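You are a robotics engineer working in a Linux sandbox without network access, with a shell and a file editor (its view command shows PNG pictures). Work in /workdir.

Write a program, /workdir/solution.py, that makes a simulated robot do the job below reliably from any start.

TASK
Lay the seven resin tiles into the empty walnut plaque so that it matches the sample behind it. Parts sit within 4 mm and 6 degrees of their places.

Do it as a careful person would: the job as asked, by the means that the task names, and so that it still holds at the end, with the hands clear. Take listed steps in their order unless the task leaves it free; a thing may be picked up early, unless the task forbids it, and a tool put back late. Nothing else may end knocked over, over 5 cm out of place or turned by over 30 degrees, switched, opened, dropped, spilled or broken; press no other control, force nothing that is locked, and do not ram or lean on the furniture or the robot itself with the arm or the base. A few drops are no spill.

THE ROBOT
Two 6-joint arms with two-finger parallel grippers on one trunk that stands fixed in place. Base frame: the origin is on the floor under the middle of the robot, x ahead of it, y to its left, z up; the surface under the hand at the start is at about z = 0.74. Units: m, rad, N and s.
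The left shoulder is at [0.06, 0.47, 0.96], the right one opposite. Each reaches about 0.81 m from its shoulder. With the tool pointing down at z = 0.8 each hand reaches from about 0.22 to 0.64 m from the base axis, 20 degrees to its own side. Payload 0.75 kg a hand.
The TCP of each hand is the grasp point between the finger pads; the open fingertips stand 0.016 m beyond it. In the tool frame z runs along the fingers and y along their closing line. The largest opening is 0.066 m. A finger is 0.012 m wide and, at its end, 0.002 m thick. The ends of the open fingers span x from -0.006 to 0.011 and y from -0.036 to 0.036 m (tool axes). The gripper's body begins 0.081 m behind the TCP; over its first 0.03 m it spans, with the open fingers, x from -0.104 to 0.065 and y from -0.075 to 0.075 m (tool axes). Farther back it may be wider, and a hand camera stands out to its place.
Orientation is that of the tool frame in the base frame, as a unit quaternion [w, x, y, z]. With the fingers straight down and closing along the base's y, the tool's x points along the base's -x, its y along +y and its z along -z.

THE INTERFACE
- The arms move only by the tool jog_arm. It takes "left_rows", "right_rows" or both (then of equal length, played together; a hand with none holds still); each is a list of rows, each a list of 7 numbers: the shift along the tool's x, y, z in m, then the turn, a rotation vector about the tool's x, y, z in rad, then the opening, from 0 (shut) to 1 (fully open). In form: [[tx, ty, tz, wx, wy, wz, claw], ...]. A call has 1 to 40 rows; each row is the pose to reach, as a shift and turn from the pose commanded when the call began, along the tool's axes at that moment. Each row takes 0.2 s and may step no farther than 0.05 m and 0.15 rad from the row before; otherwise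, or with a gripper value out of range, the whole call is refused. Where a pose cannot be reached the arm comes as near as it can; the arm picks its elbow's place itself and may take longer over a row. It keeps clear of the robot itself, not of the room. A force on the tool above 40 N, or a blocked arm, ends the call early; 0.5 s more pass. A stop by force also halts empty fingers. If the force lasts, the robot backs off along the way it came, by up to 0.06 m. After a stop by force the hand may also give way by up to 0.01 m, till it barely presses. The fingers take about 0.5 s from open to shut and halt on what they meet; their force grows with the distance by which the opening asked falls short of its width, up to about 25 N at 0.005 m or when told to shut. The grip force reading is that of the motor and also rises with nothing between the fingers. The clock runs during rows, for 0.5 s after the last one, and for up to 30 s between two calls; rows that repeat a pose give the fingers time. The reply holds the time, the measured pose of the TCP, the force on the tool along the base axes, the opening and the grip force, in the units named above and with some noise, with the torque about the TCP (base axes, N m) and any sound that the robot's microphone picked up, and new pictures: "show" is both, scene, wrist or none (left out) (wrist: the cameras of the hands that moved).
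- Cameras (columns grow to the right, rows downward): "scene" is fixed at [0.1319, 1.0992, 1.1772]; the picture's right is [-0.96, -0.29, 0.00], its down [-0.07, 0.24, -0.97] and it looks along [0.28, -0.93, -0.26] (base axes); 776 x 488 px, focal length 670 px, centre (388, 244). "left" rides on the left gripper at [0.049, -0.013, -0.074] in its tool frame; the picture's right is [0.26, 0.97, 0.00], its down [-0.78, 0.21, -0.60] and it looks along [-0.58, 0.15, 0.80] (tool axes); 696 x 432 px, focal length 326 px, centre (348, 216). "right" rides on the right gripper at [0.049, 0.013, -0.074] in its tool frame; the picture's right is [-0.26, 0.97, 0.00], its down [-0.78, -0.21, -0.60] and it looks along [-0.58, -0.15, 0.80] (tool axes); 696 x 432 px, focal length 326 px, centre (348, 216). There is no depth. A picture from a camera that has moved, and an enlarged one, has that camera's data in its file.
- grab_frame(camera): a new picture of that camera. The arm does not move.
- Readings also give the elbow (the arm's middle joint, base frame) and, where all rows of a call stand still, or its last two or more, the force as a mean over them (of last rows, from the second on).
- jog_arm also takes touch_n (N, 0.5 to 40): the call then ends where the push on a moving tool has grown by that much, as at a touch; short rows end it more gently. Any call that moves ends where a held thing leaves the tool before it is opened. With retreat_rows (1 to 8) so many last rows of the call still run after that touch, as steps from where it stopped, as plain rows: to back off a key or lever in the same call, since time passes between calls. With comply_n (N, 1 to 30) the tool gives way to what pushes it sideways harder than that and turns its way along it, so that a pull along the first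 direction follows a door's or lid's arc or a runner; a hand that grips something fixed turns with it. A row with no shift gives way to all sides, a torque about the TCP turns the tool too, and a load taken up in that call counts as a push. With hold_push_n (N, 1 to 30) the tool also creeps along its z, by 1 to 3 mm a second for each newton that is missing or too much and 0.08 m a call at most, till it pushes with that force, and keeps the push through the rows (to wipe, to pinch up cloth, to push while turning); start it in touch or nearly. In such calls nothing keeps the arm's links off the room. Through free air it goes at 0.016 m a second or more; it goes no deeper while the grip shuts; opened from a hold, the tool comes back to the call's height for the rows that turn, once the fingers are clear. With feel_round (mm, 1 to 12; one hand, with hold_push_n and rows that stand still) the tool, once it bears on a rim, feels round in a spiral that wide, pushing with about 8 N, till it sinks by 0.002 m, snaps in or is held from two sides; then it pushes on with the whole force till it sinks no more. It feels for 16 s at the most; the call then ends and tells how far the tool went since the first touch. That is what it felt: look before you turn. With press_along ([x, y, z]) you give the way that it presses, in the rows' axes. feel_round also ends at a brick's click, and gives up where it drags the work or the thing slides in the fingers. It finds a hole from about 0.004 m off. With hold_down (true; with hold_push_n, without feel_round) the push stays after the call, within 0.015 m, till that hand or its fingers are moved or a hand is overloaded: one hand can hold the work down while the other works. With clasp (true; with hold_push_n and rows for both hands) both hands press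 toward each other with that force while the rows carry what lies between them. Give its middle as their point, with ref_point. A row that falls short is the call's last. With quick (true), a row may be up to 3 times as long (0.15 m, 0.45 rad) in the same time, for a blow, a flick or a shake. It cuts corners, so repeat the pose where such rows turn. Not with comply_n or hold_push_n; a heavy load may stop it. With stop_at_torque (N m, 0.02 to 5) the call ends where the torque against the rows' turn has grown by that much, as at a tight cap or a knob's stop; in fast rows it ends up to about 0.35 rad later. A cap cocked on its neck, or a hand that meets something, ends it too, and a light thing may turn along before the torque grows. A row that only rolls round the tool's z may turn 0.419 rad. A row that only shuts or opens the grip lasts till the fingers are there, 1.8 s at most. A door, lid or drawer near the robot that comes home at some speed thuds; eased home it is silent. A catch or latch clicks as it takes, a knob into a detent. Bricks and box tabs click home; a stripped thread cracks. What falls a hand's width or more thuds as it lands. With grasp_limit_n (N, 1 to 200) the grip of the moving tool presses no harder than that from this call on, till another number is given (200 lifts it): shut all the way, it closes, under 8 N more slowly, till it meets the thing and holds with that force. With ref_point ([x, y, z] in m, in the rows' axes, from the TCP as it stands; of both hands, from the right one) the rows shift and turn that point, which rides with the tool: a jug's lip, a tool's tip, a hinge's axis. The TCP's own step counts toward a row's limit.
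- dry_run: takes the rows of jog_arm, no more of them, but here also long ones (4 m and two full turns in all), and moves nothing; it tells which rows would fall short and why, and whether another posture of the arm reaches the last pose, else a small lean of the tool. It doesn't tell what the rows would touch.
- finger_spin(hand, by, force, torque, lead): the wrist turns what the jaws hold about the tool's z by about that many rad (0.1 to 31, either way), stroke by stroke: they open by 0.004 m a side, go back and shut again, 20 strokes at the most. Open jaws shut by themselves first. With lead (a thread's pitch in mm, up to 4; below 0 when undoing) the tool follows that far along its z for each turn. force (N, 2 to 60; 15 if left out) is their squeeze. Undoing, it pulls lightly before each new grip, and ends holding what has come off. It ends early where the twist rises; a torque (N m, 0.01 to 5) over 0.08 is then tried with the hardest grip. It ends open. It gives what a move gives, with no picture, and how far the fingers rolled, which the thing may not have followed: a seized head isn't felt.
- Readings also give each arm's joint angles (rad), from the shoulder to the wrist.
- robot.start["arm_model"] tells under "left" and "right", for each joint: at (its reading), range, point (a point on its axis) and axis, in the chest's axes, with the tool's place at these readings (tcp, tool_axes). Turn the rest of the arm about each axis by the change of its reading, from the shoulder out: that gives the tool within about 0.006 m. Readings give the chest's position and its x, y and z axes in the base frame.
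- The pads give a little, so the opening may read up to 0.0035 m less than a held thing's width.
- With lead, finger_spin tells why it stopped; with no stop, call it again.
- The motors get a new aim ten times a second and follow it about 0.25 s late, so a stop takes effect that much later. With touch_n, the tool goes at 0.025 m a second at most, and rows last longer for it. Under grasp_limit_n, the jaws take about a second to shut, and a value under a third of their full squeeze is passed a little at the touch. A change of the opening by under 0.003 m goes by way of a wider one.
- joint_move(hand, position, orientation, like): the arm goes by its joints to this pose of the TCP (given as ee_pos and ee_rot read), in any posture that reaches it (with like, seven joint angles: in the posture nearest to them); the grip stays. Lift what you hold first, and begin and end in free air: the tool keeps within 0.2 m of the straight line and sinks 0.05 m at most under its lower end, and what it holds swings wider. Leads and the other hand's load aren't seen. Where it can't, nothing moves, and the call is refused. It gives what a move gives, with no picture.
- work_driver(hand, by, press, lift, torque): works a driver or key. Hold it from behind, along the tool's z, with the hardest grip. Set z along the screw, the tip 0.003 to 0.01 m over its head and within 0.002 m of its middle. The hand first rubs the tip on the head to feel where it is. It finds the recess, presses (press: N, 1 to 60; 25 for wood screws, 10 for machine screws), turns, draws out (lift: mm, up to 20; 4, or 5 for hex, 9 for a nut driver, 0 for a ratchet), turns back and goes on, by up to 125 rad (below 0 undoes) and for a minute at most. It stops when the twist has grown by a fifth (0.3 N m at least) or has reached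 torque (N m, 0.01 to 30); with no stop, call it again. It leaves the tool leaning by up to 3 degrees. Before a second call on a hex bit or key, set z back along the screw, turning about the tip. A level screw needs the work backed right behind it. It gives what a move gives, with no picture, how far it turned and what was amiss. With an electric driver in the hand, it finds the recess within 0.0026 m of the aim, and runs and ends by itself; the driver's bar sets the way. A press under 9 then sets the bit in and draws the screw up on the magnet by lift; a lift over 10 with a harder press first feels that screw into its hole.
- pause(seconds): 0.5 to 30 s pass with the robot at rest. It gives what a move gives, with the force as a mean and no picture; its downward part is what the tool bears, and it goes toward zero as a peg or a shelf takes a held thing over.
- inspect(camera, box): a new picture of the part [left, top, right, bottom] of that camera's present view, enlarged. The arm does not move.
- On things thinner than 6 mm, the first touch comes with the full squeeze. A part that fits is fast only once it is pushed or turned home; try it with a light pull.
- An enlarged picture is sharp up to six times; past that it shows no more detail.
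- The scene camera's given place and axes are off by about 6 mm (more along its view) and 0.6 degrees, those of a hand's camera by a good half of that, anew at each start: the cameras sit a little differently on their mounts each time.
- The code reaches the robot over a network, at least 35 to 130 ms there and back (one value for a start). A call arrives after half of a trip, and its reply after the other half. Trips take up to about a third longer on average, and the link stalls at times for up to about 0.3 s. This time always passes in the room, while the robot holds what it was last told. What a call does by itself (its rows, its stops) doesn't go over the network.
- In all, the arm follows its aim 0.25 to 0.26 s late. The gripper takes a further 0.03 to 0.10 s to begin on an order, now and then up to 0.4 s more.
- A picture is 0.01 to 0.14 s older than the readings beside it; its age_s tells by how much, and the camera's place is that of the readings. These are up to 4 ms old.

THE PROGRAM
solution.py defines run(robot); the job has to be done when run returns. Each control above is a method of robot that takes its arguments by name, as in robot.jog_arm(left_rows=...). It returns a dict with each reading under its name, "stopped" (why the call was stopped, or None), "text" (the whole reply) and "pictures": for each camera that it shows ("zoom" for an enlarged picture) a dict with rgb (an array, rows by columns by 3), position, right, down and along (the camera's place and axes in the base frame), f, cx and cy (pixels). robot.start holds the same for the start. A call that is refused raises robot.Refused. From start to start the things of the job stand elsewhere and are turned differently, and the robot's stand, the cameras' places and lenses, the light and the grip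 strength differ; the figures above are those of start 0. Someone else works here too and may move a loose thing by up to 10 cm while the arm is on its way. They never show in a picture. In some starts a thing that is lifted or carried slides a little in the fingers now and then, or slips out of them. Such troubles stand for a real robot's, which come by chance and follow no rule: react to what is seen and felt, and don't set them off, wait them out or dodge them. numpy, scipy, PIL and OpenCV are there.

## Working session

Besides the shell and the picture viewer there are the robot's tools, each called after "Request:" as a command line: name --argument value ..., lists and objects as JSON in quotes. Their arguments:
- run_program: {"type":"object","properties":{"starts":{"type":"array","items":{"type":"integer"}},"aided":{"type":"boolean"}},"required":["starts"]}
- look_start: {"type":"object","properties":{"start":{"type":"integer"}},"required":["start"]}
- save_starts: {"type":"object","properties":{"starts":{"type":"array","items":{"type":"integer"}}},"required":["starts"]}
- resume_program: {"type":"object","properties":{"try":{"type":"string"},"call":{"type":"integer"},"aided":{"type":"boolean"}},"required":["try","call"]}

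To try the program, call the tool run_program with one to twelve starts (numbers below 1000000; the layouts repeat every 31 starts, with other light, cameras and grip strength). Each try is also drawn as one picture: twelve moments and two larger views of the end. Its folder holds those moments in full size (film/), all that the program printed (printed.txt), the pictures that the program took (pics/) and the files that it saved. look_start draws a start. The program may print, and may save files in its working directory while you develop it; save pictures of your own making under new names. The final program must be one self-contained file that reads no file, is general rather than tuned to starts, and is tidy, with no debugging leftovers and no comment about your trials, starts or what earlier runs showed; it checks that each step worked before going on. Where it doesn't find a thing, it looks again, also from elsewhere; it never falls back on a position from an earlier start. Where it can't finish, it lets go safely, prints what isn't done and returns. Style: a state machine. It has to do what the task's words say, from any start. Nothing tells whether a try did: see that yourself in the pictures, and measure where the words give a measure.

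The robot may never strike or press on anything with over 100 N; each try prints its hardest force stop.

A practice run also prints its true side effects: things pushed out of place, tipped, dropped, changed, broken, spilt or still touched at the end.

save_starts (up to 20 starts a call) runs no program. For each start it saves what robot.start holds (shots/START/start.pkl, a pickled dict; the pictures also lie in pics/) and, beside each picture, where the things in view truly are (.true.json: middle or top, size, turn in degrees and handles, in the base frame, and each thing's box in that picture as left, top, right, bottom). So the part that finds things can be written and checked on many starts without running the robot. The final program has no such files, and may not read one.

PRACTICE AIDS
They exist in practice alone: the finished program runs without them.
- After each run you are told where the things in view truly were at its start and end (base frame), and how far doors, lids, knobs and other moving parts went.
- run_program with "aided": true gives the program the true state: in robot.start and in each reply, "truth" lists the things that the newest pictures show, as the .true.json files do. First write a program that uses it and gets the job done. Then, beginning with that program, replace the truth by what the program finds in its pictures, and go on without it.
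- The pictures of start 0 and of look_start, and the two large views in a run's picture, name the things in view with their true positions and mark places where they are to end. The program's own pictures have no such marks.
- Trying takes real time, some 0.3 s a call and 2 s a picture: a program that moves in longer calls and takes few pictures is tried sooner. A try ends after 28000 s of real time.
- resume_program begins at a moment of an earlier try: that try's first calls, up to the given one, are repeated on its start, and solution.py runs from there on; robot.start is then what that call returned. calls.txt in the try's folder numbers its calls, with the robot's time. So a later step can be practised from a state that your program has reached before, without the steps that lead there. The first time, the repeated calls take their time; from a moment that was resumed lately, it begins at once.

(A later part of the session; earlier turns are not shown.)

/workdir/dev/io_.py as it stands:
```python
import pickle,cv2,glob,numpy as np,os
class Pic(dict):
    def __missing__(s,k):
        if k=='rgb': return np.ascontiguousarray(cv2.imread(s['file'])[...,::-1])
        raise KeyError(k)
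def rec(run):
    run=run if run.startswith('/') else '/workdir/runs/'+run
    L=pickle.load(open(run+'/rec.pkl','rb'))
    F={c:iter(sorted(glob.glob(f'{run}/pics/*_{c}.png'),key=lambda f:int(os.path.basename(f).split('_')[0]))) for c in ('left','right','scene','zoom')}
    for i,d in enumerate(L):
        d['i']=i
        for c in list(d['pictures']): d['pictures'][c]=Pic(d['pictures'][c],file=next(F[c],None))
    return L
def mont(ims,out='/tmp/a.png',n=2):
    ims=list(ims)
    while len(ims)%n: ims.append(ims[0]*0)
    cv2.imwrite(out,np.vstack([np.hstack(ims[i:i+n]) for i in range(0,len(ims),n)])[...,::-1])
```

```bash
cd /workdir; sed -n 760,1130p solution.py
```

```text
        self.place = flat(*middle, SEAT_Z - RIM_Z)  # in the plaque's frame
        self.outward = np.r_[np.clip(middle / (28 * MM), -1, 1), 0]
        self.pose = None                            # where it was last seen
        self.lost = True
        self.suspicion = 0                          # that it is overturned: 1 after a fall, more as grips then fail
        self.seated = False                         # flat on the pocket's floor
        self.attempts = self.nudges = self.vain_searches = 0

    def tipped(self, axis, tilt):
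        """The pose in which the tile, turned about a level axis, stands with its middle over the origin."""
        pose = frame(turn=tilt * axis) @ frame((0, 0, -TILE_HEIGHT / 2))
        return raised(pose, -moved(pose, self.hull)[:, 2].min())

    def righting_grip(self, pose, width, cost, axis, tilt):
        """A grip with its stance: tilted about that axis, as low as the hand can go."""
        stance = self.tipped(axis, tilt)
        spare = max(15.5 * MM - moved(stance @ pose, HAND_CORNERS)[:, 2].min(), MM)
        return Grip(pose, width, cost + 4 * tilt + spare / (8 * MM), raised(stance, spare))

    def foot_grips(self, foot):
        """For a tile that lies upside down: across the foot. Only a hand that leans far over can then tip it."""
        for (point, heading, width, fault), (lean, tilt) in itertools.product(
                pinches(rounded(foot, MM)), ((54, 60), (42, 66), (0, 180), (-24, 180))):
            pose = backed_off(pointing((*point, FOOT_HEIGHT / 2), heading, np.pi + lean * DEG), -5 * MM)
            yield self.righting_grip(pose, width, fault, pose[:3, 1], tilt * DEG)

    def face_grips(self):
        """For a tile that lies on a side: one finger on the top face, the other on the underside."""
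        for side, way, lean in itertools.product(self.sides, (0, np.pi), LEANS[::2]):
            upended = self.tipped(side, np.pi / 2)
            point = moved(upended, (0, 0, TILE_HEIGHT / 2)) + (0, 0, 2 * MM)
            pose = inverse(upended) @ pointing(point, np.arctan2(side[1], side[0]) + way, lean)
            yield self.righting_grip(pose, TILE_HEIGHT, strain(lean), side, 58 * DEG)

    def hue_error(self, chroma):
        return abs(np.angle(chroma / np.exp(1j * self.hue * DEG)))

    def likeness(self, view, points):
        """How much the picture looks like this tile at these points, from 0 to 1."""
        pixels = view.project(points)
        chroma = view.chroma(pixels)
        if self.hue is None:
            return np.clip((0.2 - abs(chroma)) / 0.1, 0, 1) * (view.colours(pixels).mean(-1) / 255) ** 2
        return ((self.hue_error(chroma) < 18 * DEG) & (abs(chroma) > self.saturation)).astype(float)

    def credit(self, views, match, others):
        """A match's merit, less the share of foreign colours within its outline.

        An overturned tile shows few edges, so there the colour has to change across the outline as well.
        """
        foreign = area = unchanged = outline = 1
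        for view in views:
            corners = view.project(moved(match.pose, self.hull))
            pixels = corners.mean(0) + np.ptp(corners, axis=0).max() * OUTLINE_GRID
            depth = view.meet(pixels, self.shape, match.pose)[0]
            inside = depth < np.inf
            seen = view.sees(view.pose[:3, 3] + view.rays(pixels) * np.where(inside, depth, 0.01)[..., None], others)
            chroma, level = view.chroma(pixels), np.log(view.colours(pixels).mean(-1) + 8)
            odd = abs(chroma) > 0.25
            if self.hue is not None:
                odd &= self.hue_error(chroma) > 30 * DEG
            foreign += (odd & inside & seen).sum()
            area += (inside & seen).sum()
            seen &= level < np.log(240)
            for a, b in (np.s_[2:], np.s_[:-2]), (np.s_[:, 2:], np.s_[:, :-2]):
                across = (inside[a] != inside[b]) & seen[a] & seen[b]
                unchanged += (across & (abs(chroma[a] - chroma[b]) + abs(level[a] - level[b]) / 2 < 0.2)).sum()
                outline += across.sum()
        return match.merit - (foreign / area + (tilt_of(match.pose) > 60 * DEG) * unchanged / (outline + 10)) / 2

    def spots(self, view, others):
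        """Places on the table where the picture looks more like this tile than it does around them."""
        seen = view.sees(SEARCH_GRID, others) & (np.linalg.norm(SEARCH_GRID - view.pose[:3, 3], axis=2) < 0.45)
        layers = np.dstack([self.likeness(view, SEARCH_GRID) * seen, seen])
        near, wide = (cv2.GaussianBlur(layers, None, blur) for blur in (3, 9))
        score = near[..., 0] - near[..., 1] * wide[..., 0] / (wide[..., 1] + 1e-6)
        peaks = (score == cv2.dilate(score, np.ones((13, 13)))) & (score > 0.06)
        return SEARCH_GRID[peaks][np.argsort(-score[peaks])[:3]]

    def distrust(self, tried, amount=1.0):
        """Make a grip that went wrong, and the others on that side, less attractive."""
        for grip in self.grips + self.righting_grips:
            grip.cost += amount / 2 * (int(grip.width == tried.width) + (grip is tried))

    def gaps(self, poses, other):
        """How far the foot would keep from that of another tile, at each of these poses."""
        def beyond(tile, points):
            sides = tile.shape.solids[0][:-2]
            return (points @ sides[:, :3].T - sides[:, 3]).min(-2).max(-1)
        return np.maximum(beyond(other, moved(inverse(other.pose) @ poses, self.corners)),
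                          beyond(self, moved(inverse(poses) @ other.pose, other.corners)))

    def overlaps(self, pose, tiles):
        return any(self.gaps(pose, other) < -12 * MM for other in tiles)


@dataclass
class Leg:
    """One pick and one put."""
    cost: float
    arm: Arm
    grip: Grip
    target: np.ndarray
    final: bool = False
    source: np.ndarray = None   # where the tile was picked up
    setbacks: int = 0

    @property
    def righting(self):
        return self.grip.stance is not None


def efforts(arm, grips, poses, obstacles, crowded=slice(None)):
    """What each grip costs on a tile at each pose (infinite if it can't be had), and the joints' angles.

    Only the `crowded` poses are checked against the obstacles.
    """
    tips = poses[:, None] @ np.array([grip.pose for grip in grips])
    joints, reach = arm.solve(arm.nominal(tips))
    cost = np.array([grip.cost for grip in grips]) + (np.maximum(reach - REACH + 30 * MM, 0) / (20 * MM)) ** 2
    fine = (reach < REACH - 8 * MM) & ((joints > JOINT_LOW + 0.1) & (joints < JOINT_HIGH - 0.1)).all(-1)
    x, _, z = moved(tips, HAND_CORNERS).T
    fine &= (z > np.where(x < BODY_FRONT, BODY_TOP, TABLE_Z + 15 * MM)).all(0).T
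    fingers = FINGER_BACK + np.array([(0, grip.width / 2 + 3 * MM, 0) for grip in grips])[:, None]
    hand = np.concatenate([fingers, fingers * (1, -1, 1), [HAND_CORNERS] * len(fingers)], 1)
    for shape, pose in obstacles:
        points = moved(inverse(pose) @ tips[crowded], hand)
        for solid in shape.solids:
            cost[crowded] += (np.minimum(outside(solid, points).min(-1) - MM, 0) / (3 * MM)) ** 2
    return np.where(fine & (cost < 25), cost, np.inf), joints


def best_leg(arms, tile, goal, stops, obstacles, direct):
    """The first leg of the cheapest way to the goal: straight there, or with a new grip at one of the stops."""
    poses = np.array([tile.pose, goal, *stops])
    outward, onward = [], []
    for arm in arms:
        cost, joints = efforts(arm, tile.grips, poses, obstacles, slice(2))
        outward.append(cost + cost[0] + ((joints - joints[0])[..., 5] / np.pi) ** 2 + 3)
        onward.append(cost + cost[1] + ((joints - joints[1])[..., 5] / np.pi) ** 2 + 3)
    rest = np.min(onward, (0, 2))
    rest[:2] = np.inf, 0 if direct else np.inf
    total = np.array(outward) + rest[:, None]
    arm, stop, grip = np.unravel_index(total.argmin(), total.shape)
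    return Leg(total.min(), arms[arm], tile.grips[grip], poses[stop], stop == 1) if total.min() < np.inf else None


def righting_leg(arms, tile, stops, obstacles):
    """The cheapest way to tip an overturned tile face up at one of the stops, or to lay it there so that it can be."""
    tipping = [grip for grip in tile.righting_grips if tilt_of(grip.stance) < np.pi / 2]
    legs = []
    for arm, grip in itertools.product(arms, tile.righting_grips):
        cost, before = efforts(arm, [grip], tile.pose[None], obstacles)
        if cost < np.inf:
            poses = np.array(stops) @ grip.stance
            total, after = efforts(arm, [grip], poses, obstacles)
            total += cost + 0.3 * ((after - before) ** 2).sum(-1)
            if tilt_of(grip.stance) > np.pi / 2:
                total += np.min([efforts(other, tipping, poses, ())[0] for other in arms], (0, 2))[:, None]
            legs.append(Leg(total.min(), arm, grip, poses[total.argmin()]))
    return min((leg for leg in legs if leg.cost < np.inf), key=lambda leg: leg.cost, default=None)


# ---------------------------------------------------------------- the job

TRAVEL_Z = RIM_Z + 46 * MM
WALL_GAP = 1.0 * MM             # between a tile at its place and the pocket's wall
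PLACE_TOLERANCE = 2.8 * MM, 3.5 * DEG
MOST_ATTEMPTS, MOST_VAIN_SEARCHES = 30, 2       # for each tile
MOST_MISHAPS = 25


class Job:
    """The state machine. Each state is a method that does one step, checks it and returns the next state."""

    def __init__(self, robot):
        self.robot = robot
        self.arms = [Arm(robot, side) for side in ("left", "right")]
        self.tiles = [Tile(name) for name in PATTERN]
        self.arm = self.arms[0]     # the one that is out; the other is parked
        self.plaque = None
        self.tile = self.leg = None
        self.held = None            # the gripped tile's pose in the fingertips' frame
        self.searches = self.mishaps = 0
        self.ready = False

    def run(self):
        state = self.prepare
        while state:
            try:
                state = state()
            except (Interrupted, self.robot.Refused) as reason:
                print(f"A move ended early: {reason}")
                self.mishaps += 1
                state = self.recover if self.mishaps < MOST_MISHAPS + 4 else None
        left = [tile.name for tile in self.tiles if not self.in_place(tile)]
        print(f"Not in place: {', '.join(left)}." if left else "All seven tiles are in place.")

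    # ------------------------------------------------------------ moving and looking

    def park_pose(self, shift=0.0):
        return pointing((0.3, (0.42 + shift) * self.arm.sign, 0.96), np.pi, 25 * DEG)

    def travel(self, goal, look=True):
        z = TRAVEL_Z + (40 * MM if self.leg and self.leg.righting else 0)
        above = [raised(pose, z - pose[2, 3]) for pose in (self.arm.tips, goal) if pose[2, 3] < z]
        self.arm.move(*above, goal, look=look)

    def use(self, arm):
        if arm is not self.arm:
            self.travel(self.park_pose(), look=False)
            self.arm = arm

    def nearest_arm(self, point):
        return min(self.arms, key=lambda arm: np.linalg.norm(point - arm.shoulder) - 0.04 * (arm is self.arm))

    def other_tiles(self, tile=None):
        return [(other.shape, other.pose) for other in self.tiles if other is not tile and not other.lost]

    def surroundings(self, tile):
        return [(PLAQUE, self.plaque), (EASEL, self.plaque), *self.other_tiles(tile)]

    def look(self, points=None):
        """The hand camera's view, with the arm calibrated anew if the plaque shows."""
        view = self.arm.view(points)
        if self.held is not None:
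            self.tile.pose = self.arm.tips @ self.held
        self.arm.calibrate(view, self.plaque, self.other_tiles())
        return view

    def look_at(self, point, *vantage):
        self.travel(self.arm.vantage(point, *vantage))
        return self.look()

    def within(self, outline, points):
        """How far points lie inside an outline that is given in the plaque's frame."""
        return -outside(prism(outline, -1, 1), moved(inverse(self.plaque), points))

    def ground(self, points):
        inside = [self.within(outline, points) > 0 for outline in (POCKET, PLAQUE_OUTLINE, BOARD)]
        return np.select(inside, (SEAT_Z, RIM_Z, BOARD_Z), TABLE_Z)

    def clearance(self, tile, pose):
        """The height of the tile's lowest corner over the ground."""
        corners, inner = (moved(pose, part * tile.hull) for part in (1, 0.85))
        return (corners[:, 2] - self.ground(inner)).min()

    def sightings(self, view, tile, rests, others):
        """Rough matches of a tile that could lie anywhere in the view, even on top of those that are laid."""
        for spot, rest in itertools.product(tile.spots(view, [(EASEL, self.plaque)]), rests):
            ground, play = self.ground(spot), carried_over(inverse(rest), spread(6, 3, 1, 10))
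            play += spread(4, 4, 6, 0) * (tilt_of(rest) > 0)
            for z in (ground, SEAT_Z + TILE_HEIGHT) if ground > BOARD_Z else (ground,):
                x, y = view.slid(flat(*spot), z + moved(rest, tile.hull)[:, 2].max() / 2)[:2, 3]
                for yaw in np.arange(0, 360, 24) * DEG:
                    yield fit([view], tile.shape, flat(x, y, z, yaw) @ rest, play, others)

    def locate(self, view, tile):
        """Match a tile where it was last seen, or else anywhere in the view; after a fall, any side may be up."""
        others = self.surroundings(tile)

        def depth_doubt(pose):
            return (7 + 9 * np.sin(tilt_of(pose)) ** 2) * MM

        def credit(match):
            afloat = self.clearance(tile, match.pose) / depth_doubt(match.pose)
            over_plaque = self.within(PLAQUE_OUTLINE, match.pose[:3, 3]) > 0
            oddities = ((0.02, over_plaque), (0.05, tilt_of(match.pose) > 2 * DEG),
                        (0.2, afloat < -1), (0.1, afloat > 1 and not over_plaque),
                        (0.08, not tile.lost and angle_between(tile.pose, match.pose) > 60 * DEG))
            return tile.credit([view], match, others) - sum(cost for cost, applies in oddities if applies)

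        def best_of(guesses):
            guesses = [levelled(pose, pose[2, 3]) if tilt_of(pose) < 4 * DEG else pose for pose in guesses]
            return max((refit([view], tile.shape, guess, spread(4, 3, 0.4, 4), spread(5, 6, 9, 8), others, credit)
                        for guess in guesses), key=credit, default=Match(np.eye(4)))

        def challenge(best, rests, margin, least):
            bar = max(credit(best) + margin, least)
            sightings = sorted(self.sightings(view, tile, rests, others), key=credit) if bar < 0.85 else []
            anew = best_of([match.pose for match in sightings[-6:]])
            return anew if credit(anew) > bar else best

        best = best_of([] if tile.pose is None else [tile.pose @ turn for turn in tile.look_alikes])
        if credit(best) < 0.68 or tile.suspicion >= 2:
            best = challenge(best, [np.eye(4)], 0.02, 0.49)
        if tile.suspicion:
            best = challenge(best, tile.overturned, 0.12 / tile.suspicion ** 2, 0.58)
        if credit(best) < (0.53 if tile.lost else 0.49):
            return None
        # One picture tells depth poorly, so a tile that is about on the ground is taken to be on it.
        clearance = self.clearance(tile, best.pose)
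        if abs(clearance) < depth_doubt(best.pose):
            best.pose = view.slid(best.pose, best.pose[2, 3] - clearance + np.clip(clearance, -MM, MM))
        return best

    def measure(self, views, tile):
        """Match a tile on the plaque in several views at once, and see whether it lies flat on the floor."""
        others = self.surroundings(tile)

        def credit(match):
            return tile.credit(views, match, others)

        def best_of(guesses):
            return max((refit(views, tile.shape, guess @ turn, spread(2, 2, 4, 2.5), spread(4, 5, 8, 6), others)
                        for guess, turn in itertools.product(guesses, tile.look_alikes)), key=credit)

        best = best_of([tile.pose])
        if credit(best) < 0.65:
            poses = [views[0].slid(tile.pose, SEAT_Z + part * TILE_HEIGHT) for part in (0, 0.5, 1)]
            best = best_of([best.pose, *poses, *(levelled(pose, pose[2, 3]) for pose in poses)])
        level = fit(views, tile.shape, levelled(best.pose, SEAT_Z), spread(2, 0.2, 0.1, 2.5), others)
        sunk = moved(best.pose, tile.corners)[:, 2].max() < SEAT_Z + (6 if level.merit > best.merit else 3.3) * MM
        no_room = (self.within(POCKET, moved(level.pose, tile.corners)).min() < -8 * MM
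                   or tile.overlaps(level.pose, self.neighbours(tile)))
        tile.lost = credit(best) < 0.5 or sunk and no_room
        tile.seated = sunk and not tile.lost
        if not tile.lost:
            tile.pose = level.pose if tile.seated else best.pose

    def watch_grip(self, view):
        """Measure how the tile sits in the fingers, where it can slide and pivot; False if it isn't seen there."""
        narrow, wide = (carried_over(inverse(self.held), play) for play in (
            spread((1, 0.3), 0.6, (0.5, 1), 1.5), spread((4, 0.5), 4, (1.5, 8), 6)))
        match = refit([view], self.tile.shape, self.arm.tips @ self.held, narrow, wide)
        if match.merit > 0.45:
            self.tile.pose, self.held = match.pose, inverse(self.arm.tips) @ match.pose
        return match.merit > 0.35

    def has_grip(self):
        return self.arm.gap > self.leg.grip.width - 8 * MM

    def height_over_seat(self):
        return (self.arm.tips @ self.held)[2, 3] - SEAT_Z

    def holding_at(self, pose):
        """The fingertips' pose that gives the held tile this pose."""
        return pose @ inverse(self.held)

    # ------------------------------------------------------------ the pattern

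    def place_of(self, tile, outward=0.0):
        return self.plaque @ tile.place @ frame(outward * tile.outward)

    def in_place(self, tile):
        if not tile.seated:
            return False
        miss = inverse(self.place_of(tile)) @ tile.pose
        return np.hypot(*miss[:2, 3]) < PLACE_TOLERANCE[0] and abs(yaw_of(miss)) < PLACE_TOLERANCE[1]

    def on_plaque(self, tile):
        return tile.pose is not None and self.within(POCKET, moved(tile.pose, tile.corners)).max() > -5 * MM

    def covered(self, tile):
        """Whether another tile lies on top of this seated one."""
        loose = [other for other in self.tiles if not (other.seated or other.lost)]
        return tile.seated and tile.overlaps(tile.pose, loose)

    def top_down(self, tiles):
        """Those on the plaque first, beginning with the highest."""
        return sorted(tiles, key=lambda tile: -tile.pose[2, 3] if self.on_plaque(tile) else 0)

    def neighbours(self, tile):
        return [other for other in self.tiles if other.seated and other is not tile]

    def entry(self, tile):
        """The pose near its place where the tile has the most room to go down, and that room."""
        offsets = grid(*[np.linspace(-7, 7, 57) * MM] * 2, 0).reshape(-1, 3)
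        poses = shifted(np.array([self.place_of(tile)] * len(offsets)), offsets)
        room = np.min([self.within(POCKET, moved(poses, tile.corners)).min(1),
                       *(tile.gaps(poses, other) for other in self.neighbours(tile))], 0)
```

```bash
cd /workdir; sed -n 1130,1472p solution.py; cat build.sh; ls src dev
```

```text
                       *(tile.gaps(poses, other) for other in self.neighbours(tile))], 0)
        best = np.argmax(np.minimum(room, 4 * MM) - 0.1 * np.linalg.norm(offsets, axis=1))
        return poses[best], room[best]

    def stops(self, tile):
        """Free, level spots where the tile can be put down for a new grip, each with many turns."""
        spots = moved(self.plaque, [(-0.187, y, 0) for y in (-0.14, -0.07, 0, 0.07, 0.14)]
                      + [(-0.06, y, 0) for y in (-0.3, -0.19, 0.19, 0.3)])
        spots = [spot for spot in spots if abs(self.within(BOARD, spot)) > 50 * MM and all(
            np.linalg.norm(pose[:2, 3] - spot[:2]) > 0.095 for _, pose in self.other_tiles(tile))]
        return [flat(*spot[:2], self.ground(spot), yaw) for spot in spots for yaw in np.arange(0, 360, 15) * DEG]

    # ------------------------------------------------------------ states: getting to know the scene

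    def prepare(self):
        """Park both arms, and let each camera find its fingers."""
        for self.arm in self.arms:
            self.arm.reset(self.park_pose())
        for self.arm in self.arms:
            for shift in (0, 0.1, -0.08):
                self.travel(self.park_pose(shift))
                if self.arm.find_fingers():
                    break
            else:
                return self.give_up(f"the {self.arm.side} camera doesn't find its fingers")
        return self.find_plaque

    def find_plaque(self):
        """Find the plaque with each arm, and calibrate the arm on it from several sides."""
        self.plaque = None
        for arm in self.arms[::-1]:
            self.use(arm)
            if not any(self.calibrate_arm(np.array([0.52, y, RIM_Z])) for y in (0, 0.12, -0.12)):
                return self.give_up(f"the {arm.side} camera doesn't find the plaque")
        return self.read_sample

    def calibrate_arm(self, point):
        arm = self.arm
        arm.errors[:] = 0
        self.travel(arm.vantage(point, 0, 15 * DEG, 0.36))
        view = arm.view()
        spots = point + grid(np.linspace(-0.08, 0.08, 5), np.linspace(-0.2, 0.2, 11), 0).reshape(-1, 3)
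        match = max((fit([view], PLAQUE, flat(*spot), spread(14, 8, 2.5, 5), starts=100) for spot in spots),
                    key=lambda match: match.support * match.pieces / (match.pieces + 20))
        plaque = levelled(match.pose, RIM_Z) if self.plaque is None else self.plaque
        arm.anchor(plaque)
        if not arm.calibrate(view, plaque, match=match):
            return False
        agreed = 0
        for turn, lean, distance in ((25, 15, 0.27), (135, 30, 0.2), (-30, -10, 0.27), (-150, 30, 0.2)):
            self.travel(arm.vantage(plaque[:3, 3], turn * DEG, lean * DEG, distance))
            agreed += arm.calibrate(arm.view(), plaque)
        if agreed >= 3:
            self.plaque = plaque
        return agreed >= 3

    def read_sample(self):
        """Check that the sample shows the pattern that the tiles are cut to, and see which way up it is."""
        face = self.plaque @ SAMPLE_FACE
        points = grid(*[np.linspace(-0.11, 0.11, 74)] * 2, 0).reshape(-1, 3)
        for arm, turn in itertools.product(self.arms, (20 * DEG, 0)):
            self.use(arm)
            view = self.look_at(face[:3, 3], turn, -15 * DEG, 0.38)
            seen = points[view.sees(moved(face, points), ())]
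            patches = {tile: seen[tile.likeness(view, moved(face, seen)) > 0.5] for tile in self.tiles if tile.hue}
            pairs = np.array([(complex(*tile.place[:2, 3]), complex(*np.median(patch, 0)[:2]))
                              for tile, patch in patches.items() if len(patch) > 50])
            if len(pairs) < 4:
                continue
            cut, shown = (pairs - pairs.mean(0)).T
            for yaw in (0, np.pi):
                if abs(shown - np.cos(yaw) * cut).max() < 25 * MM:
                    for tile in self.tiles:
                        tile.place = flat(0, 0, 0, yaw) @ tile.place
                    self.ready = True
                    return self.search
        return self.give_up("the sample's pattern isn't recognised")

    def search(self):
        """Look for the lost tiles: first where they were last seen, then all over the table, then from other sides."""
        merits = {tile: 0 for tile in self.tiles if tile.lost and not self.hopeless(tile)}
        if not merits:
            return self.plan
        points = [tile.pose[:3, 3] for tile in merits if tile.pose is not None]
        for offsets in (((-0.02, 0.22), (0, 0.38)), ((-0.17, 0.06), (0, 0), (0.12, 0.26), (-0.15, 0.3), (0, 0.52))):
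            points += [moved(self.plaque, (x, side * y, 0)) for side in (self.arm.sign, -self.arm.sign)
                       for x, y in offsets]
        for tile in merits:
            tile.suspicion, tile.attempts = max(tile.suspicion, min(self.searches, 1)), tile.attempts + 1
        for turn, point in itertools.product(np.roll((0, 30, -30), self.searches) * DEG, points):
            self.use(self.nearest_arm(point))
            view = self.look_at(np.r_[point[:2], BOARD_Z], turn, 15 * DEG, 0.3)
            for tile in merits:
                match = self.locate(view, tile)
                if match and match.merit > merits[tile]:
                    tile.pose, tile.lost, merits[tile] = match.pose, False, match.merit
            if all(merits.values()):
                break
        self.searches += 1
        for tile in merits:
            tile.vain_searches += tile.lost
        return self.inspect if any(map(self.on_plaque, merits)) else self.plan

    # ------------------------------------------------------------ states: one pick and put

    def hopeless(self, tile):
        return tile.attempts >= MOST_ATTEMPTS or tile.vain_searches >= MOST_VAIN_SEARCHES

    def plan(self):
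        """Choose the next tile, the arm, the grip and where to put it; neighbours that crowd its place come first."""
        undone = [tile for tile in self.tiles if not self.in_place(tile) and not self.hopeless(tile)]
        waiting = [tile for tile in undone if not tile.lost]
        if not undone or self.mishaps >= MOST_MISHAPS:
            return self.finish
        if not waiting:
            return self.search
        for tile in self.top_down(waiting):
            goal, room = self.entry(tile)
            gaps = {other: tile.gaps(self.place_of(tile, WALL_GAP), other) for other in self.neighbours(tile)}
            crowding = [other for other in gaps if gaps[other] < 0.8 * MM and other.nudges < 2]
            direct = room > 1.2 * MM or not crowding or tile.seated
            if not direct and not self.on_plaque(tile):
                tile = min(crowding, key=gaps.get)
                goal, direct, tile.nudges = self.place_of(tile), True, tile.nudges + 1
            stops, obstacles = self.stops(tile), self.surroundings(tile)
            leg = best_leg(self.arms, tile, goal, stops, obstacles, direct)
            leg = leg or righting_leg(self.arms, tile, stops, obstacles)
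            if leg:
                self.tile, self.leg, tile.attempts = tile, leg, tile.attempts + 1
                return self.approach
            if tile not in waiting:
                return self.plan
        # No grip reaches these tiles as they were seen, so they are looked at again from another side.
        self.lose(waiting)
        return self.search

    def approach(self):
        """Hover over the tile and measure it from close by."""
        tile = self.tile
        self.use(self.leg.arm)
        self.travel(backed_off(tile.pose @ self.leg.grip.pose, 45 * MM))
        view = self.look()
        if self.on_plaque(tile):
            match = fit([view], tile.shape, tile.pose, spread(0.7, 0.3, 0.2, 0.7), self.surroundings(tile))
            tile.pose = match.pose
            return self.grasp if match.merit > 0.25 else self.failed(self.inspect)
        match = self.locate(view, tile)
        if not match:
            tile.lost = True
            return self.failed(self.search)
        change, tile.pose = as_vector(inverse(tile.pose) @ match.pose), match.pose
        if np.linalg.norm(change[:3]) > 9 * MM or np.linalg.norm(change[3:]) > 5 * DEG:
            return self.failed(self.plan, 0.2)
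        return self.grasp

    def grasp(self):
        """Lower the fingers around the block, shut them, and check the width."""
        arm, tile, grip = self.arm, self.tile, self.leg.grip
        goal = tile.pose @ grip.pose
        arm.opening = min(grip.width + (8 if self.on_plaque(tile) else 13) * MM, FULL_GAP)
        arm.move(backed_off(goal, 15 * MM), step=10 * MM)
        arm.settle(backed_off(goal, 14 * MM), 2 * MM, 3 * MM, 2)
        arm.move(goal, step=4 * MM, free=False)
        arm.settle(goal, 1.5 * MM, 1.3 * MM, 3)
        if np.linalg.norm((arm.tips - goal)[:3, 3]) > 3.5 * MM:
            return self.failed(self.withdraw)
        self.leg.source, self.held = tile.pose, inverse(arm.tips) @ tile.pose
        self.held[1, 3] = inverse(grip.pose)[1, 3]
        arm.grip(0)
        if abs(arm.gap - grip.width) > 4 * MM:
            return self.failed(self.release)
        miss = as_vector(inverse(self.place_of(tile)) @ tile.pose)
        if tile.seated and self.leg.final and np.linalg.norm(miss[:3]) < 10 * MM and abs(miss[5]) < 10 * DEG:
            return self.slide
        return self.lift

    def lift(self):
        """Raise the tile a little, and put it back unless it shows in the fingers."""
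        self.tile.seated = False
        start = self.arm.tips
        self.arm.move(raised(start, 22 * MM), step=6 * MM, look=True)
        if not self.has_grip():
            return self.recover
        if self.watch_grip(self.look()):
            self.tile.suspicion = int(self.leg.righting)
            return self.carry
        self.arm.move(start, step=6 * MM, free=False)
        return self.failed(self.release)

    def carry(self):
        """Take the tile over its target, and see how it sits in the fingers now."""
        self.travel(self.holding_at(raised(self.leg.target, 28 * MM)))
        if not self.has_grip():
            return self.recover
        self.watch_grip(self.look())
        return self.insert if self.leg.final else self.tip_over if self.leg.righting else self.put_down

    def tip_over(self):
        """Set the tile on an edge, leaning well over, and let it sink down face up."""
        arm, goal = self.arm, self.leg.target @ self.leg.grip.pose
        arm.move(raised(goal, 6 * MM), step=5 * MM)
        arm.move(goal, step=2 * MM, free=False)
        arm.grip(arm.gap + 24 * MM)
        self.tile.pose, self.tile.lost, self.held = levelled(self.leg.target, self.ground(goal[:3, 3])), True, None
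        arm.move(backed_off(goal, 50 * MM), step=5 * MM, free=False)
        arm.opening = FULL_GAP
        return self.search

    def put_down(self):
        """Lower the tile till the table stops it."""
        for height in (8, 0, -3, -6, -9):
            goal = self.holding_at(raised(self.leg.target, height * MM))
            self.arm.move(goal, step=6 * MM, free=height > 0)
            if height <= 0 and self.arm.tips[2, 3] - goal[2, 3] > 2.5 * MM:
                break
        return self.release

    def insert(self):
        """Line the tile up just above the rim and lower it; if it catches, feel around with a light push."""
        arm = self.arm
        entry, room = self.entry(self.tile)
        arm.move(self.holding_at(raised(entry, 13 * MM)), step=5 * MM, look=True)
        self.watch_grip(self.look())
        arm.move(self.holding_at(raised(entry, 8.5 * MM)), step=3 * MM)
        arm.settle(self.holding_at(raised(entry, 8 * MM)), max(0.4 * room, 0.8 * MM), 2 * MM, 3)
        arm.move(self.holding_at(raised(entry, 1 * MM)), step=2 * MM, free=False)
        for radius, height in ((0, 0), (2, 0), (3.5, 0), (5, -0.5), (7, -1), (0, -1), (0, -1)):
            if self.height_over_seat() < 2.6 * MM:
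                return self.slide
            miss = complex(*(entry - arm.tips @ self.held)[:2, 3]) / MM
            radii = [min(abs(miss), 3)] if radius == 0 else [*radius * np.exp(2j * np.pi * np.arange(9) / 8), 0]
            path = [shifted(entry, MM * np.array([spot.real, spot.imag, height]))
                    for spot in np.exp(1j * np.angle(miss)) * np.array(radii)]
            arm.move(*map(self.holding_at, path), step=2 * MM, free=False, look=True)
            self.watch_grip(arm.view())
        for other in self.neighbours(self.tile):
            other.nudges = 0
        return self.failed(self.release)

    def slide(self):
        """Ease the tile along the floor against the pocket's walls, which leaves the most room for the next ones."""
        arm, tile = self.arm, self.tile
        if len(self.neighbours(tile)) == len(self.tiles) - 1:
            goal = push = self.place_of(tile)
        else:
            goal, push = self.place_of(tile, WALL_GAP), self.place_of(tile, WALL_GAP + 2.5 * MM)
        for _ in range(3):
            arm.move(self.holding_at(raised(push, -1.5 * MM)), step=2 * MM, free=False)
            miss = (goal - arm.tips @ self.held)[:3, 3] * (1, 1, 0)
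            if np.linalg.norm(miss) < 1.2 * MM and self.height_over_seat() < 2 * MM:
                break
            push = shifted(push, np.clip(miss, -2 * MM, 2 * MM))
        return self.release

    def release(self):
        """Let go without pressing, and with the fingers just clear of the tile."""
        self.arm.relax()
        self.tile.pose, self.held = self.arm.tips @ self.held, None
        self.arm.grip(self.arm.gap + 8 * MM)
        for arm in self.arms if self.leg.final else ():
            arm.loosen(self.plaque, spread(0.5, 0, 0, 0.2))
        return self.withdraw

    def withdraw(self):
        """Draw the fingers out along their own line, and see where the tile has been left."""
        arm, tile, start = self.arm, self.tile, self.arm.tips
        arm.move(*(backed_off(start, distance * MM) for distance in (0.5, 1.2, 2.5, 18)), step=2.5 * MM, free=False)
        arm.opening = FULL_GAP
        arm.move(backed_off(start, 60 * MM), step=10 * MM, look=True)
        if self.on_plaque(tile):
            return self.inspect
        match = self.locate(self.look(), tile)
        if not match:
            tile.lost = True
            return self.search
        tile.pose = match.pose
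        return self.plan

    def inspect(self):
        """Measure every tile on the plaque from several sides."""
        known = [tile for tile in self.tiles if not tile.lost]
        views = [self.look()]
        for turn in sorted((20 * DEG, -25 * DEG), key=lambda turn: turn * self.arm.sign * self.arm.joints[5]):
            self.look_at(self.plaque[:3, 3], turn, 15 * DEG, 0.29)
            views.append(self.look(moved(self.plaque, at_height(1.05 * PLAQUE_OUTLINE, 0))))
        matches = [fit([view], PLAQUE, self.plaque, spread(1, 0.5, 0.25, 0.3), self.other_tiles(), starts=100)
                   for view in views]
        if max(match.merit for match in matches) < 0.6:
            self.lose(known)
            return self.find_plaque
        for view, match in zip(views, matches):
            view.pose = self.plaque @ inverse(match.pose) @ view.pose
        for tile in self.top_down(filter(self.on_plaque, self.tiles)):
            if not self.covered(tile):
                self.measure(views, tile)
        return self.search if any(tile.lost for tile in known) else self.plan

    # ------------------------------------------------------------ states: trouble and the end

    def failed(self, state, blame=1.0):
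        """Go on with that state, and rather take another grip next time."""
        self.tile.distrust(self.leg.grip, blame)
        self.tile.suspicion *= 1 + blame
        return state

    def lose(self, tiles):
        """Stop trusting where these tiles were seen."""
        for tile in tiles:
            tile.lost, tile.seated, tile.attempts = True, False, tile.attempts + 4

    def recover(self):
        """After a move that ended early or lost the tile: rise clear, and see what the hand still holds."""
        arm = self.arm
        if self.held is not None and not self.has_grip():
            self.tile.pose, self.held = levelled(arm.tips @ self.held, self.ground(arm.tips[:3, 3])), None
            self.tile.lost, self.tile.seated = True, False
        arm.move(raised(arm.tips, max(TRAVEL_Z + 20 * MM - arm.tips[2, 3], 10 * MM)), step=10 * MM, free=False)
        arm.reset(arm.tcp @ TIPS)
        if self.held is not None:
            self.leg.setbacks += 1
            return self.failed(self.carry if self.leg.setbacks < 3 and self.mishaps < MOST_MISHAPS else self.put_back)
        arm.opening = FULL_GAP
        if self.mishaps >= MOST_MISHAPS:
            return self.finish
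        state = self.search if any(tile.lost for tile in self.tiles) else self.inspect
        return self.failed(state) if self.leg else state if self.ready else self.prepare

    def put_back(self):
        """Return the held tile to where it was picked up."""
        self.leg.target, self.leg.final = self.leg.source, False
        return self.carry

    def give_up(self, reason):
        print(f"Stopping: {reason}.")
        return self.finish

    def finish(self):
        """Take the hands clear."""
        self.travel(self.park_pose(), look=False)


def run(robot):
    Job(robot).run()
#!/bin/sh
cd /workdir
cat src/p*.py > solution.py
[ "$1" = final ] || cat dev/trace.py dev/rec.py >> solution.py
python -m pyflakes solution.py 2>/dev/null; python -m py_compile solution.py
dev:
ba18.pkl
base.py
c1.py
c2.py
c3.py
c4.py
cal.py
cal18.pkl
cal18b.pkl
drop.py
ed.py
f1.py
f2.py
final_024.py
flip.py
hick.py
io_.py
job1.py
job2.py
lib.py
mont.py
rec.py
resume.py
show.py
src_014
src_015
src_017
src_018
src_019
src_020
src_022
src_023
src_024
sum.sh
t1.pkl
t1.py
t2.py
t3.py
t4.py
t5.py
t6.pkl
t6.py
t7.py
trace.py
truths.pkl
u1.py
u10.py
u11.py
u12.py
u2.py
u3.py
u4.py
u5.py
u6.py
u7.py
u8.pkl
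u8.py
u9.py
w1.py
w2.py
w3.py
w4.py
w5.py
w6.py
w7.py
x1.py
x2.py
x2b.py
x3.pkl
x3.py
x3new.pkl
x4.py
x5.py
x6.py
x7.py
x8.py
x9.py
y1.py
y2.py
y3.py
y4.py
y5.py
y6.py
z1.py
z2.py
z3.py
z4.py
z5.py
z6.py
z7.py

src:
p1_geometry.py
p2_vision.py
p3_arm.py
p4_plan.py
p5_job.py
```

```bash
cd /workdir; sed -n 70,135p runs/025_start327/calls.txt | cut -c1-200; cat dev/trace.py dev/rec.py; cat dev/resume.py; cat dev/lib.py | head -80
```

```text
70 193.6 s inspect
71 196.6 s jog_arm
72 196.7 s inspect
73 200.9 s jog_arm
74 202.5 s jog_arm
75 207.2 s jog_arm
76 211.0 s jog_arm
77 214.7 s jog_arm
78 215.7 s jog_arm
79 221.3 s jog_arm
80 225.2 s jog_arm
81 229.0 s jog_arm
82 231.4 s jog_arm
83 235.8 s jog_arm
84 237.8 s jog_arm
85 240.0 s jog_arm
86 241.6 s jog_arm
87 243.8 s jog_arm
88 246.1 s jog_arm
89 247.8 s jog_arm
90 248.6 s joint_move
91 252.4 s jog_arm
92 256.1 s jog_arm
93 257.1 s jog_arm
94 279.2 s jog_arm
95 282.9 s jog_arm
96 284.1 s jog_arm
97 286.1 s jog_arm
98 288.3 s jog_arm
99 289.9 s jog_arm
100 292.1 s jog_arm
101 295.9 s jog_arm
102 298.1 s jog_arm
103 299.9 s jog_arm
104 301.4 s jog_arm
105 302.2 s jog_arm
106 303.3 s jog_arm
107 306.7 s jog_arm
108 309.1 s jog_arm
109 313.2 s jog_arm
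110 314.5 s jog_arm
111 318.3 s jog_arm
112 322.1 s jog_arm
113 324.4 s jog_arm
114 326.4 s jog_arm
115 328.6 s jog_arm
116 330.2 s jog_arm
117 332.4 s jog_arm
118 336.0 s jog_arm
119 338.0 s jog_arm
120 339.9 s jog_arm
121 341.4 s jog_arm
122 343.0 s jog_arm
123 344.5 s jog_arm
124 346.4 s jog_arm
125 349.0 s jog_arm
126 351.1 s jog_arm
127 351.9 s jog_arm
128 353.0 s jog_arm
129 356.4 s jog_arm
130 358.8 s jog_arm
131 362.7 s jog_arm
132 364.6 s jog_arm
133 364.7 s inspect
134 367.7 s jog_arm
135 367.8 s inspect


def _V(p):
    v = as_vector(p)
    return ' '.join(f'{x:.1f}' for x in np.r_[v[:3] * 1e3, v[3:] / DEG])


def _trace(name):
    f = getattr(Job, name)

    def g(self):
        _REC.log[-1].setdefault('job', []).append(dict(state=name, plaque=self.plaque, side=self.arm.side, tile=self.tile and self.tile.name, held=self.held,
            tiles={t.name: (t.pose, t.lost, t.seated) for t in self.tiles}))
        n = len(_REC.log)
        r = f(self)
        t, L = self.tile, self.leg
        s = f'#{n}-{len(_REC.log) - 1} {max(d.get("time_s", 0) for d in _REC.log[-3:]):.0f}s {name}>{r and r.__name__}'
        if name == 'plan' and r.__name__ == 'approach':
            s += f' == {t.name} {L.arm.side} {"FINAL" if L.final else "RIGHT" if L.righting else "stop"} c{L.cost:.1f} h{heading_of(L.grip.pose) / DEG:.0f} l{np.arcsin(L.grip.pose[2, 0]) / DEG:.0f} w{L.grip.width * 1e3:.1f} room {self.entry(t)[1] * 1e3:.1f} seated {t.seated}'
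        if name in ('approach',): s += f' at {_V(t.pose)} tilt {tilt_of(t.pose) / DEG:.0f}'
        if name in ('grasp', 'lift', 'carry') and self.held is not None: s += f' gap {self.arm.gap * 1e3:.1f} held {_V(L.grip.pose @ self.held)}'
        if name in ('insert', 'put_down') and self.held is not None: s += f' rel {_V(inverse(L.target) @ self.arm.tips @ self.held)}'
        if name in ('slide',): s += f' off {_V(inverse(self.place_of(t)) @ self.arm.tips @ self.held)}'
        if name == 'inspect':
            for u in self.tiles:
                if self.on_plaque(u) and not u.lost:
                    v = _V(inverse(self.place_of(u)) @ u.pose).split()
                    s += f' {u.name[:2]}({",".join(v[:2] + v[5:]) if u.seated else "UP " + ",".join(v)})'
        if name == 'search': s += ' lost ' + str([u.name for u in self.tiles if u.lost]) + (f' {t.name} at {_V(t.pose)} tilt {tilt_of(t.pose) / DEG:.0f}' if t else '')
        print(s)
        return r
    g.__name__ = name
    setattr(Job, name, g)


for _n in 'prepare find_plaque read_sample search plan approach grasp lift carry tip_over put_down insert slide release withdraw inspect recover put_back finish'.split():
    if hasattr(Job, _n): _trace(_n)
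_look = Job.look


def _look2(self, *a, **k):
    v = _look(self, *a, **k)
    _REC.log[-1]['view'] = dict(side=self.arm.side, cam=v.pose, tips=self.arm.tips, gap=self.arm.gap, grey=v.grey, plaque=self.plaque, tile=self.tile and self.tile.name,
                                held=self.held, tiles={t.name: (t.pose, t.lost, t.seated) for t in self.tiles})
    return v


Job.look = _look2


import pickle as _pickle


class _Recorder:
    def __init__(self, robot):
        self._robot, self.start, self.Refused, self.log = robot, robot.start, robot.Refused, []
        self._keep('start', {}, robot.start)

    def _keep(self, name, args, reply):
        d = {k: v for k, v in reply.items() if k != 'pictures'}
        d['pictures'] = {c: {k: v for k, v in p.items() if k != 'rgb'} for c, p in reply.get('pictures', {}).items()}
        d['call'], d['args'] = name, args
        self.log.append(d)

    def __getattr__(self, name):
        def call(**args):
            try:
                reply = getattr(self._robot, name)(**args)
            except self.Refused as e:
                self._keep(name, args, {'refused': str(e)})
                raise
            self._keep(name, args, reply)
            return reply
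        return call


_run = run


def run(robot):
    rec = _Recorder(robot)
    global _REC
    _REC = rec
    import contextlib, traceback
    try:
        with open('out.txt', 'w') as f, contextlib.redirect_stdout(f):
            _run(rec)
    finally:
        print(''.join(l for l in open('out.txt') if not l.startswith(('#', 'A move')))[-500:])
        _pickle.dump(rec.log, open('rec.pkl', 'wb'))


_run2 = run


class _Resumed:
    def __init__(self, robot):
        self._r, self.Refused = robot, robot.Refused
        self.start = dict(robot.pause(seconds=0.5))
        self.start['pictures'] = {c: robot.grab_frame(camera=c)['pictures'][c] for c in ('left', 'right')}

    def __getattr__(self, name):
        return getattr(self._r, name)


def run(robot):
    _run2(_Resumed(robot))
import os
os.environ['OMP_NUM_THREADS']=os.environ['OPENBLAS_NUM_THREADS']='1'
if os.path.exists('/tmp/a.png'): os.remove('/tmp/a.png')
import glob as _g
for _f in sorted(_g.glob(os.environ.get('SRC','/workdir/src')+'/p*.py')): exec(compile(open(_f).read(),_f,'exec'))
from io_ import *
np.set_printoptions(linewidth=200,suppress=True,precision=2)
def draw(v,items,k=2,img=None,others=()):
    im=cv2.resize(np.where(v.free[...,None]>0,v.rgb,v.rgb//2+np.uint8([0,0,70])),None,fx=k,fy=k,interpolation=cv2.INTER_CUBIC) if img is None else img
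    for j,(sh,po) in enumerate(items):
        seen,side=v.visible_edges(sh,po,[o for i,o in enumerate(items) if i!=j]+list(others))
        for e,s in zip(v.project(moved(po,sh.edges[seen])),side):
            e=e.mean(0)+(e-e.mean(0))*.5
            a,b=np.round(((e+.5)*k-.5)*16).astype(int); cv2.line(im,tuple(a),tuple(b),(255,0,0) if s else (0,255,255),1,cv2.LINE_AA,4)
    return im
TILES={k:Tile(k) for k in PATTERN}
def getview(d):
    w=d['view'];p=d['pictures'].get('zoom') or d['pictures'][w['side']]
    v=View(p,w['cam'],w['grey']);v.mask_fingers(w['tips'],w['gap']);return v
def truth_at(L,i,k):
    for d in L[i::-1]:
        for t in d.get('truth',[]):
            if t['name'].startswith(k): return t
def true_rel(L,i,k):
    "pose of a tile in the plaque frame (flat), tilt"
    t=truth_at(L,i,k);c=truth_at(L,len(L)-1,'empty')['centre'];f=TILES[k].corners
    return flat(t['centre'][0]-c[0],t['centre'][1]-c[1],t['centre'][2]-.009-RIM_Z,(t['yaw']+90)*DEG)@flat(*-(f.max(0)+f.min(0))/2),t['tilt']
def V6(p): return as_vector(p)*[1e3,1e3,1e3,1/DEG,1/DEG,1/DEG]
SEAT_DEPTH=RIM_Z-SEAT_Z
```

```bash
cd /workdir; for s in 326 331; do echo == $s; grep -n -i -B3 -A2 "force\|stop" runs/025_start$s/calls.txt | cut -c1-200 | head -50; done; head -3 runs/025_start331/calls.txt
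```

```text
== 326
== 331
1 1.6 s joint_move
2 3.3 s joint_move
3 4.9 s jog_arm
```

```bash
cd /workdir; for s in 326 331 327; do echo == $s; grep -B5 -A1 "joint_move" runs/025_start$s/calls.txt | tr '\n' ';' | sed 's/--;/\n/g; s/ s jog_arm//g'; echo; done; ls runs/025_start331/pics | grep png | tr '\n' ' ' | cut -c1-2500; cat runs/025_start331/pics/010_*.json | head -40; cat dev/mont.py dev/io_.py
```

```text
== 326
1 1.8 s joint_move;2 3.2 s joint_move;3 4.8;
112 279.7;113 282.5;114 285.8;115 288.7;116 291.1;117 291.9 s joint_move;118 295.8;
== 331
1 1.6 s joint_move;2 3.3 s joint_move;3 4.9;
235 590.4;236 594.4;237 597.4;238 601.1;239 603.7;240 604.6 s joint_move;241 606.5;
247 620.5;248 624.4;249 627.2;250 630.7;251 633.3;252 634.2 s joint_move;253 636.2;
262 654.7;263 658.6;264 661.5;265 665.0;266 667.6;267 668.5 s joint_move;268 672.4;
315 787.8;316 789.9;317 792.2;318 794.2;319 796.9;320 797.8 s joint_move;321 799.6;
== 327
1 1.8 s joint_move;2 3.1 s joint_move;3 4.7;
85 240.0;86 241.6;87 243.8;88 246.1;89 247.8;90 248.6 s joint_move;91 252.4;
137 374.8;138 376.9;139 378.1;140 380.4;141 383.0;142 383.8 s joint_move;143 386.7;
000_left.png 000_right.png 000_scene.png 003_left.png 004_right.png 006_right.png 007_right.png 010_right.png 013_right.png 016_right.png 022_left.png 024_left.png 027_left.png 030_left.png 033_left.png 037_left.png 038_left.png 040_left.png 043_right.png 047_right.png 053_right.png 056_right.png 066_right.png 072_left.png 080_left.png 083_left.png 084_left.png 091_left.png 097_left.png 098_left.png 099_zoom.png 100_left.png 102_zoom.png 104_left.png 107_left.png 110_left.png 114_left.png 119_left.png 121_left.png 130_left.png 132_left.png 133_zoom.png 134_left.png 135_zoom.png 139_right.png 144_right.png 148_right.png 155_right.png 160_left.png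 167_left.png 169_left.png 170_left.png 179_left.png 181_left.png 182_zoom.png 183_left.png 185_zoom.png 186_left.png 190_left.png 192_left.png 200_left.png 204_right.png 211_right.png 215_right.png 216_right.png 225_right.png 227_right.png 228_zoom.png 229_right.png 231_zoom.png 234_left.png 238_left.png 240_left.png 241_left.png 254_left.png 256_left.png 258_zoom.png 259_left.png 260_zoom.png 263_right.png 267_right.png 269_right.png 270_right.png 277_right.png 279_right.png 281_right.png 286_right.png 287_right.png 290_right.png 292_right.png 294_right.png 298_right.png 300_right.png 306_right.png 308_right.png 310_right.png 314_right.png 322_right.png 324_right.png 329_right.png 331_right.png 340_right.png 344_left.png 348_left.png 351_left.png 352_left.png 355_left.png 357_left.png 359_left.png 361_left.png 364_left.png 371_left.png 372_left.png 376_left.png 378_left.png 380_left.png 382_left.png 386_left.png 393_left.png 394_left.png 395_zoom.png 396_left.png 397_zoom.png 400_left.png 407_left.png 409_left.png 410_left.png 418_left.png 420_left.png 421_zoom.png 422_left.png 423_zoom.png 
{"position": [0.5519, 0.0045, 0.9755], "right": [0.9689, -0.1171, -0.2182], "down": [-0.1631, -0.9648, -0.2062], "along": [-0.1864, 0.2354, -0.9538], "f": 326.2, "cx": 348.0, "cy": 216.0, "age_s": 0.077}import sys
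from PIL import Image
out,n=sys.argv[1],int(sys.argv[2]); fs=sys.argv[3:]
ims=[Image.open(f).convert('RGB') for f in fs]
w=max(i.width for i in ims);h=max(i.height for i in ims)
W=Image.new('RGB',(w*n,h*((len(ims)+n-1)//n)))
for k,i in enumerate(ims): W.paste(i,(w*(k%n),h*(k//n)))
if W.width>1600: W=W.resize((1600,W.height*1600//W.width),Image.LANCZOS)
W.save(out)
import pickle,cv2,glob,numpy as np,os
class Pic(dict):
    def __missing__(s,k):
        if k=='rgb': return np.ascontiguousarray(cv2.imread(s['file'])[...,::-1])
        raise KeyError(k)
def rec(run):
    run=run if run.startswith('/') else '/workdir/runs/'+run
    L=pickle.load(open(run+'/rec.pkl','rb'))
    F={c:iter(sorted(glob.glob(f'{run}/pics/*_{c}.png'),key=lambda f:int(os.path.basename(f).split('_')[0]))) for c in ('left','right','scene','zoom')}
    for i,d in enumerate(L):
        d['i']=i
        for c in list(d['pictures']): d['pictures'][c]=Pic(d['pictures'][c],file=next(F[c],None))
    return L
def mont(ims,out='/tmp/a.png',n=2):
    ims=list(ims)
    while len(ims)%n: ims.append(ims[0]*0)
    cv2.imwrite(out,np.vstack([np.hstack(ims[i:i+n]) for i in range(0,len(ims),n)])[...,::-1])
```

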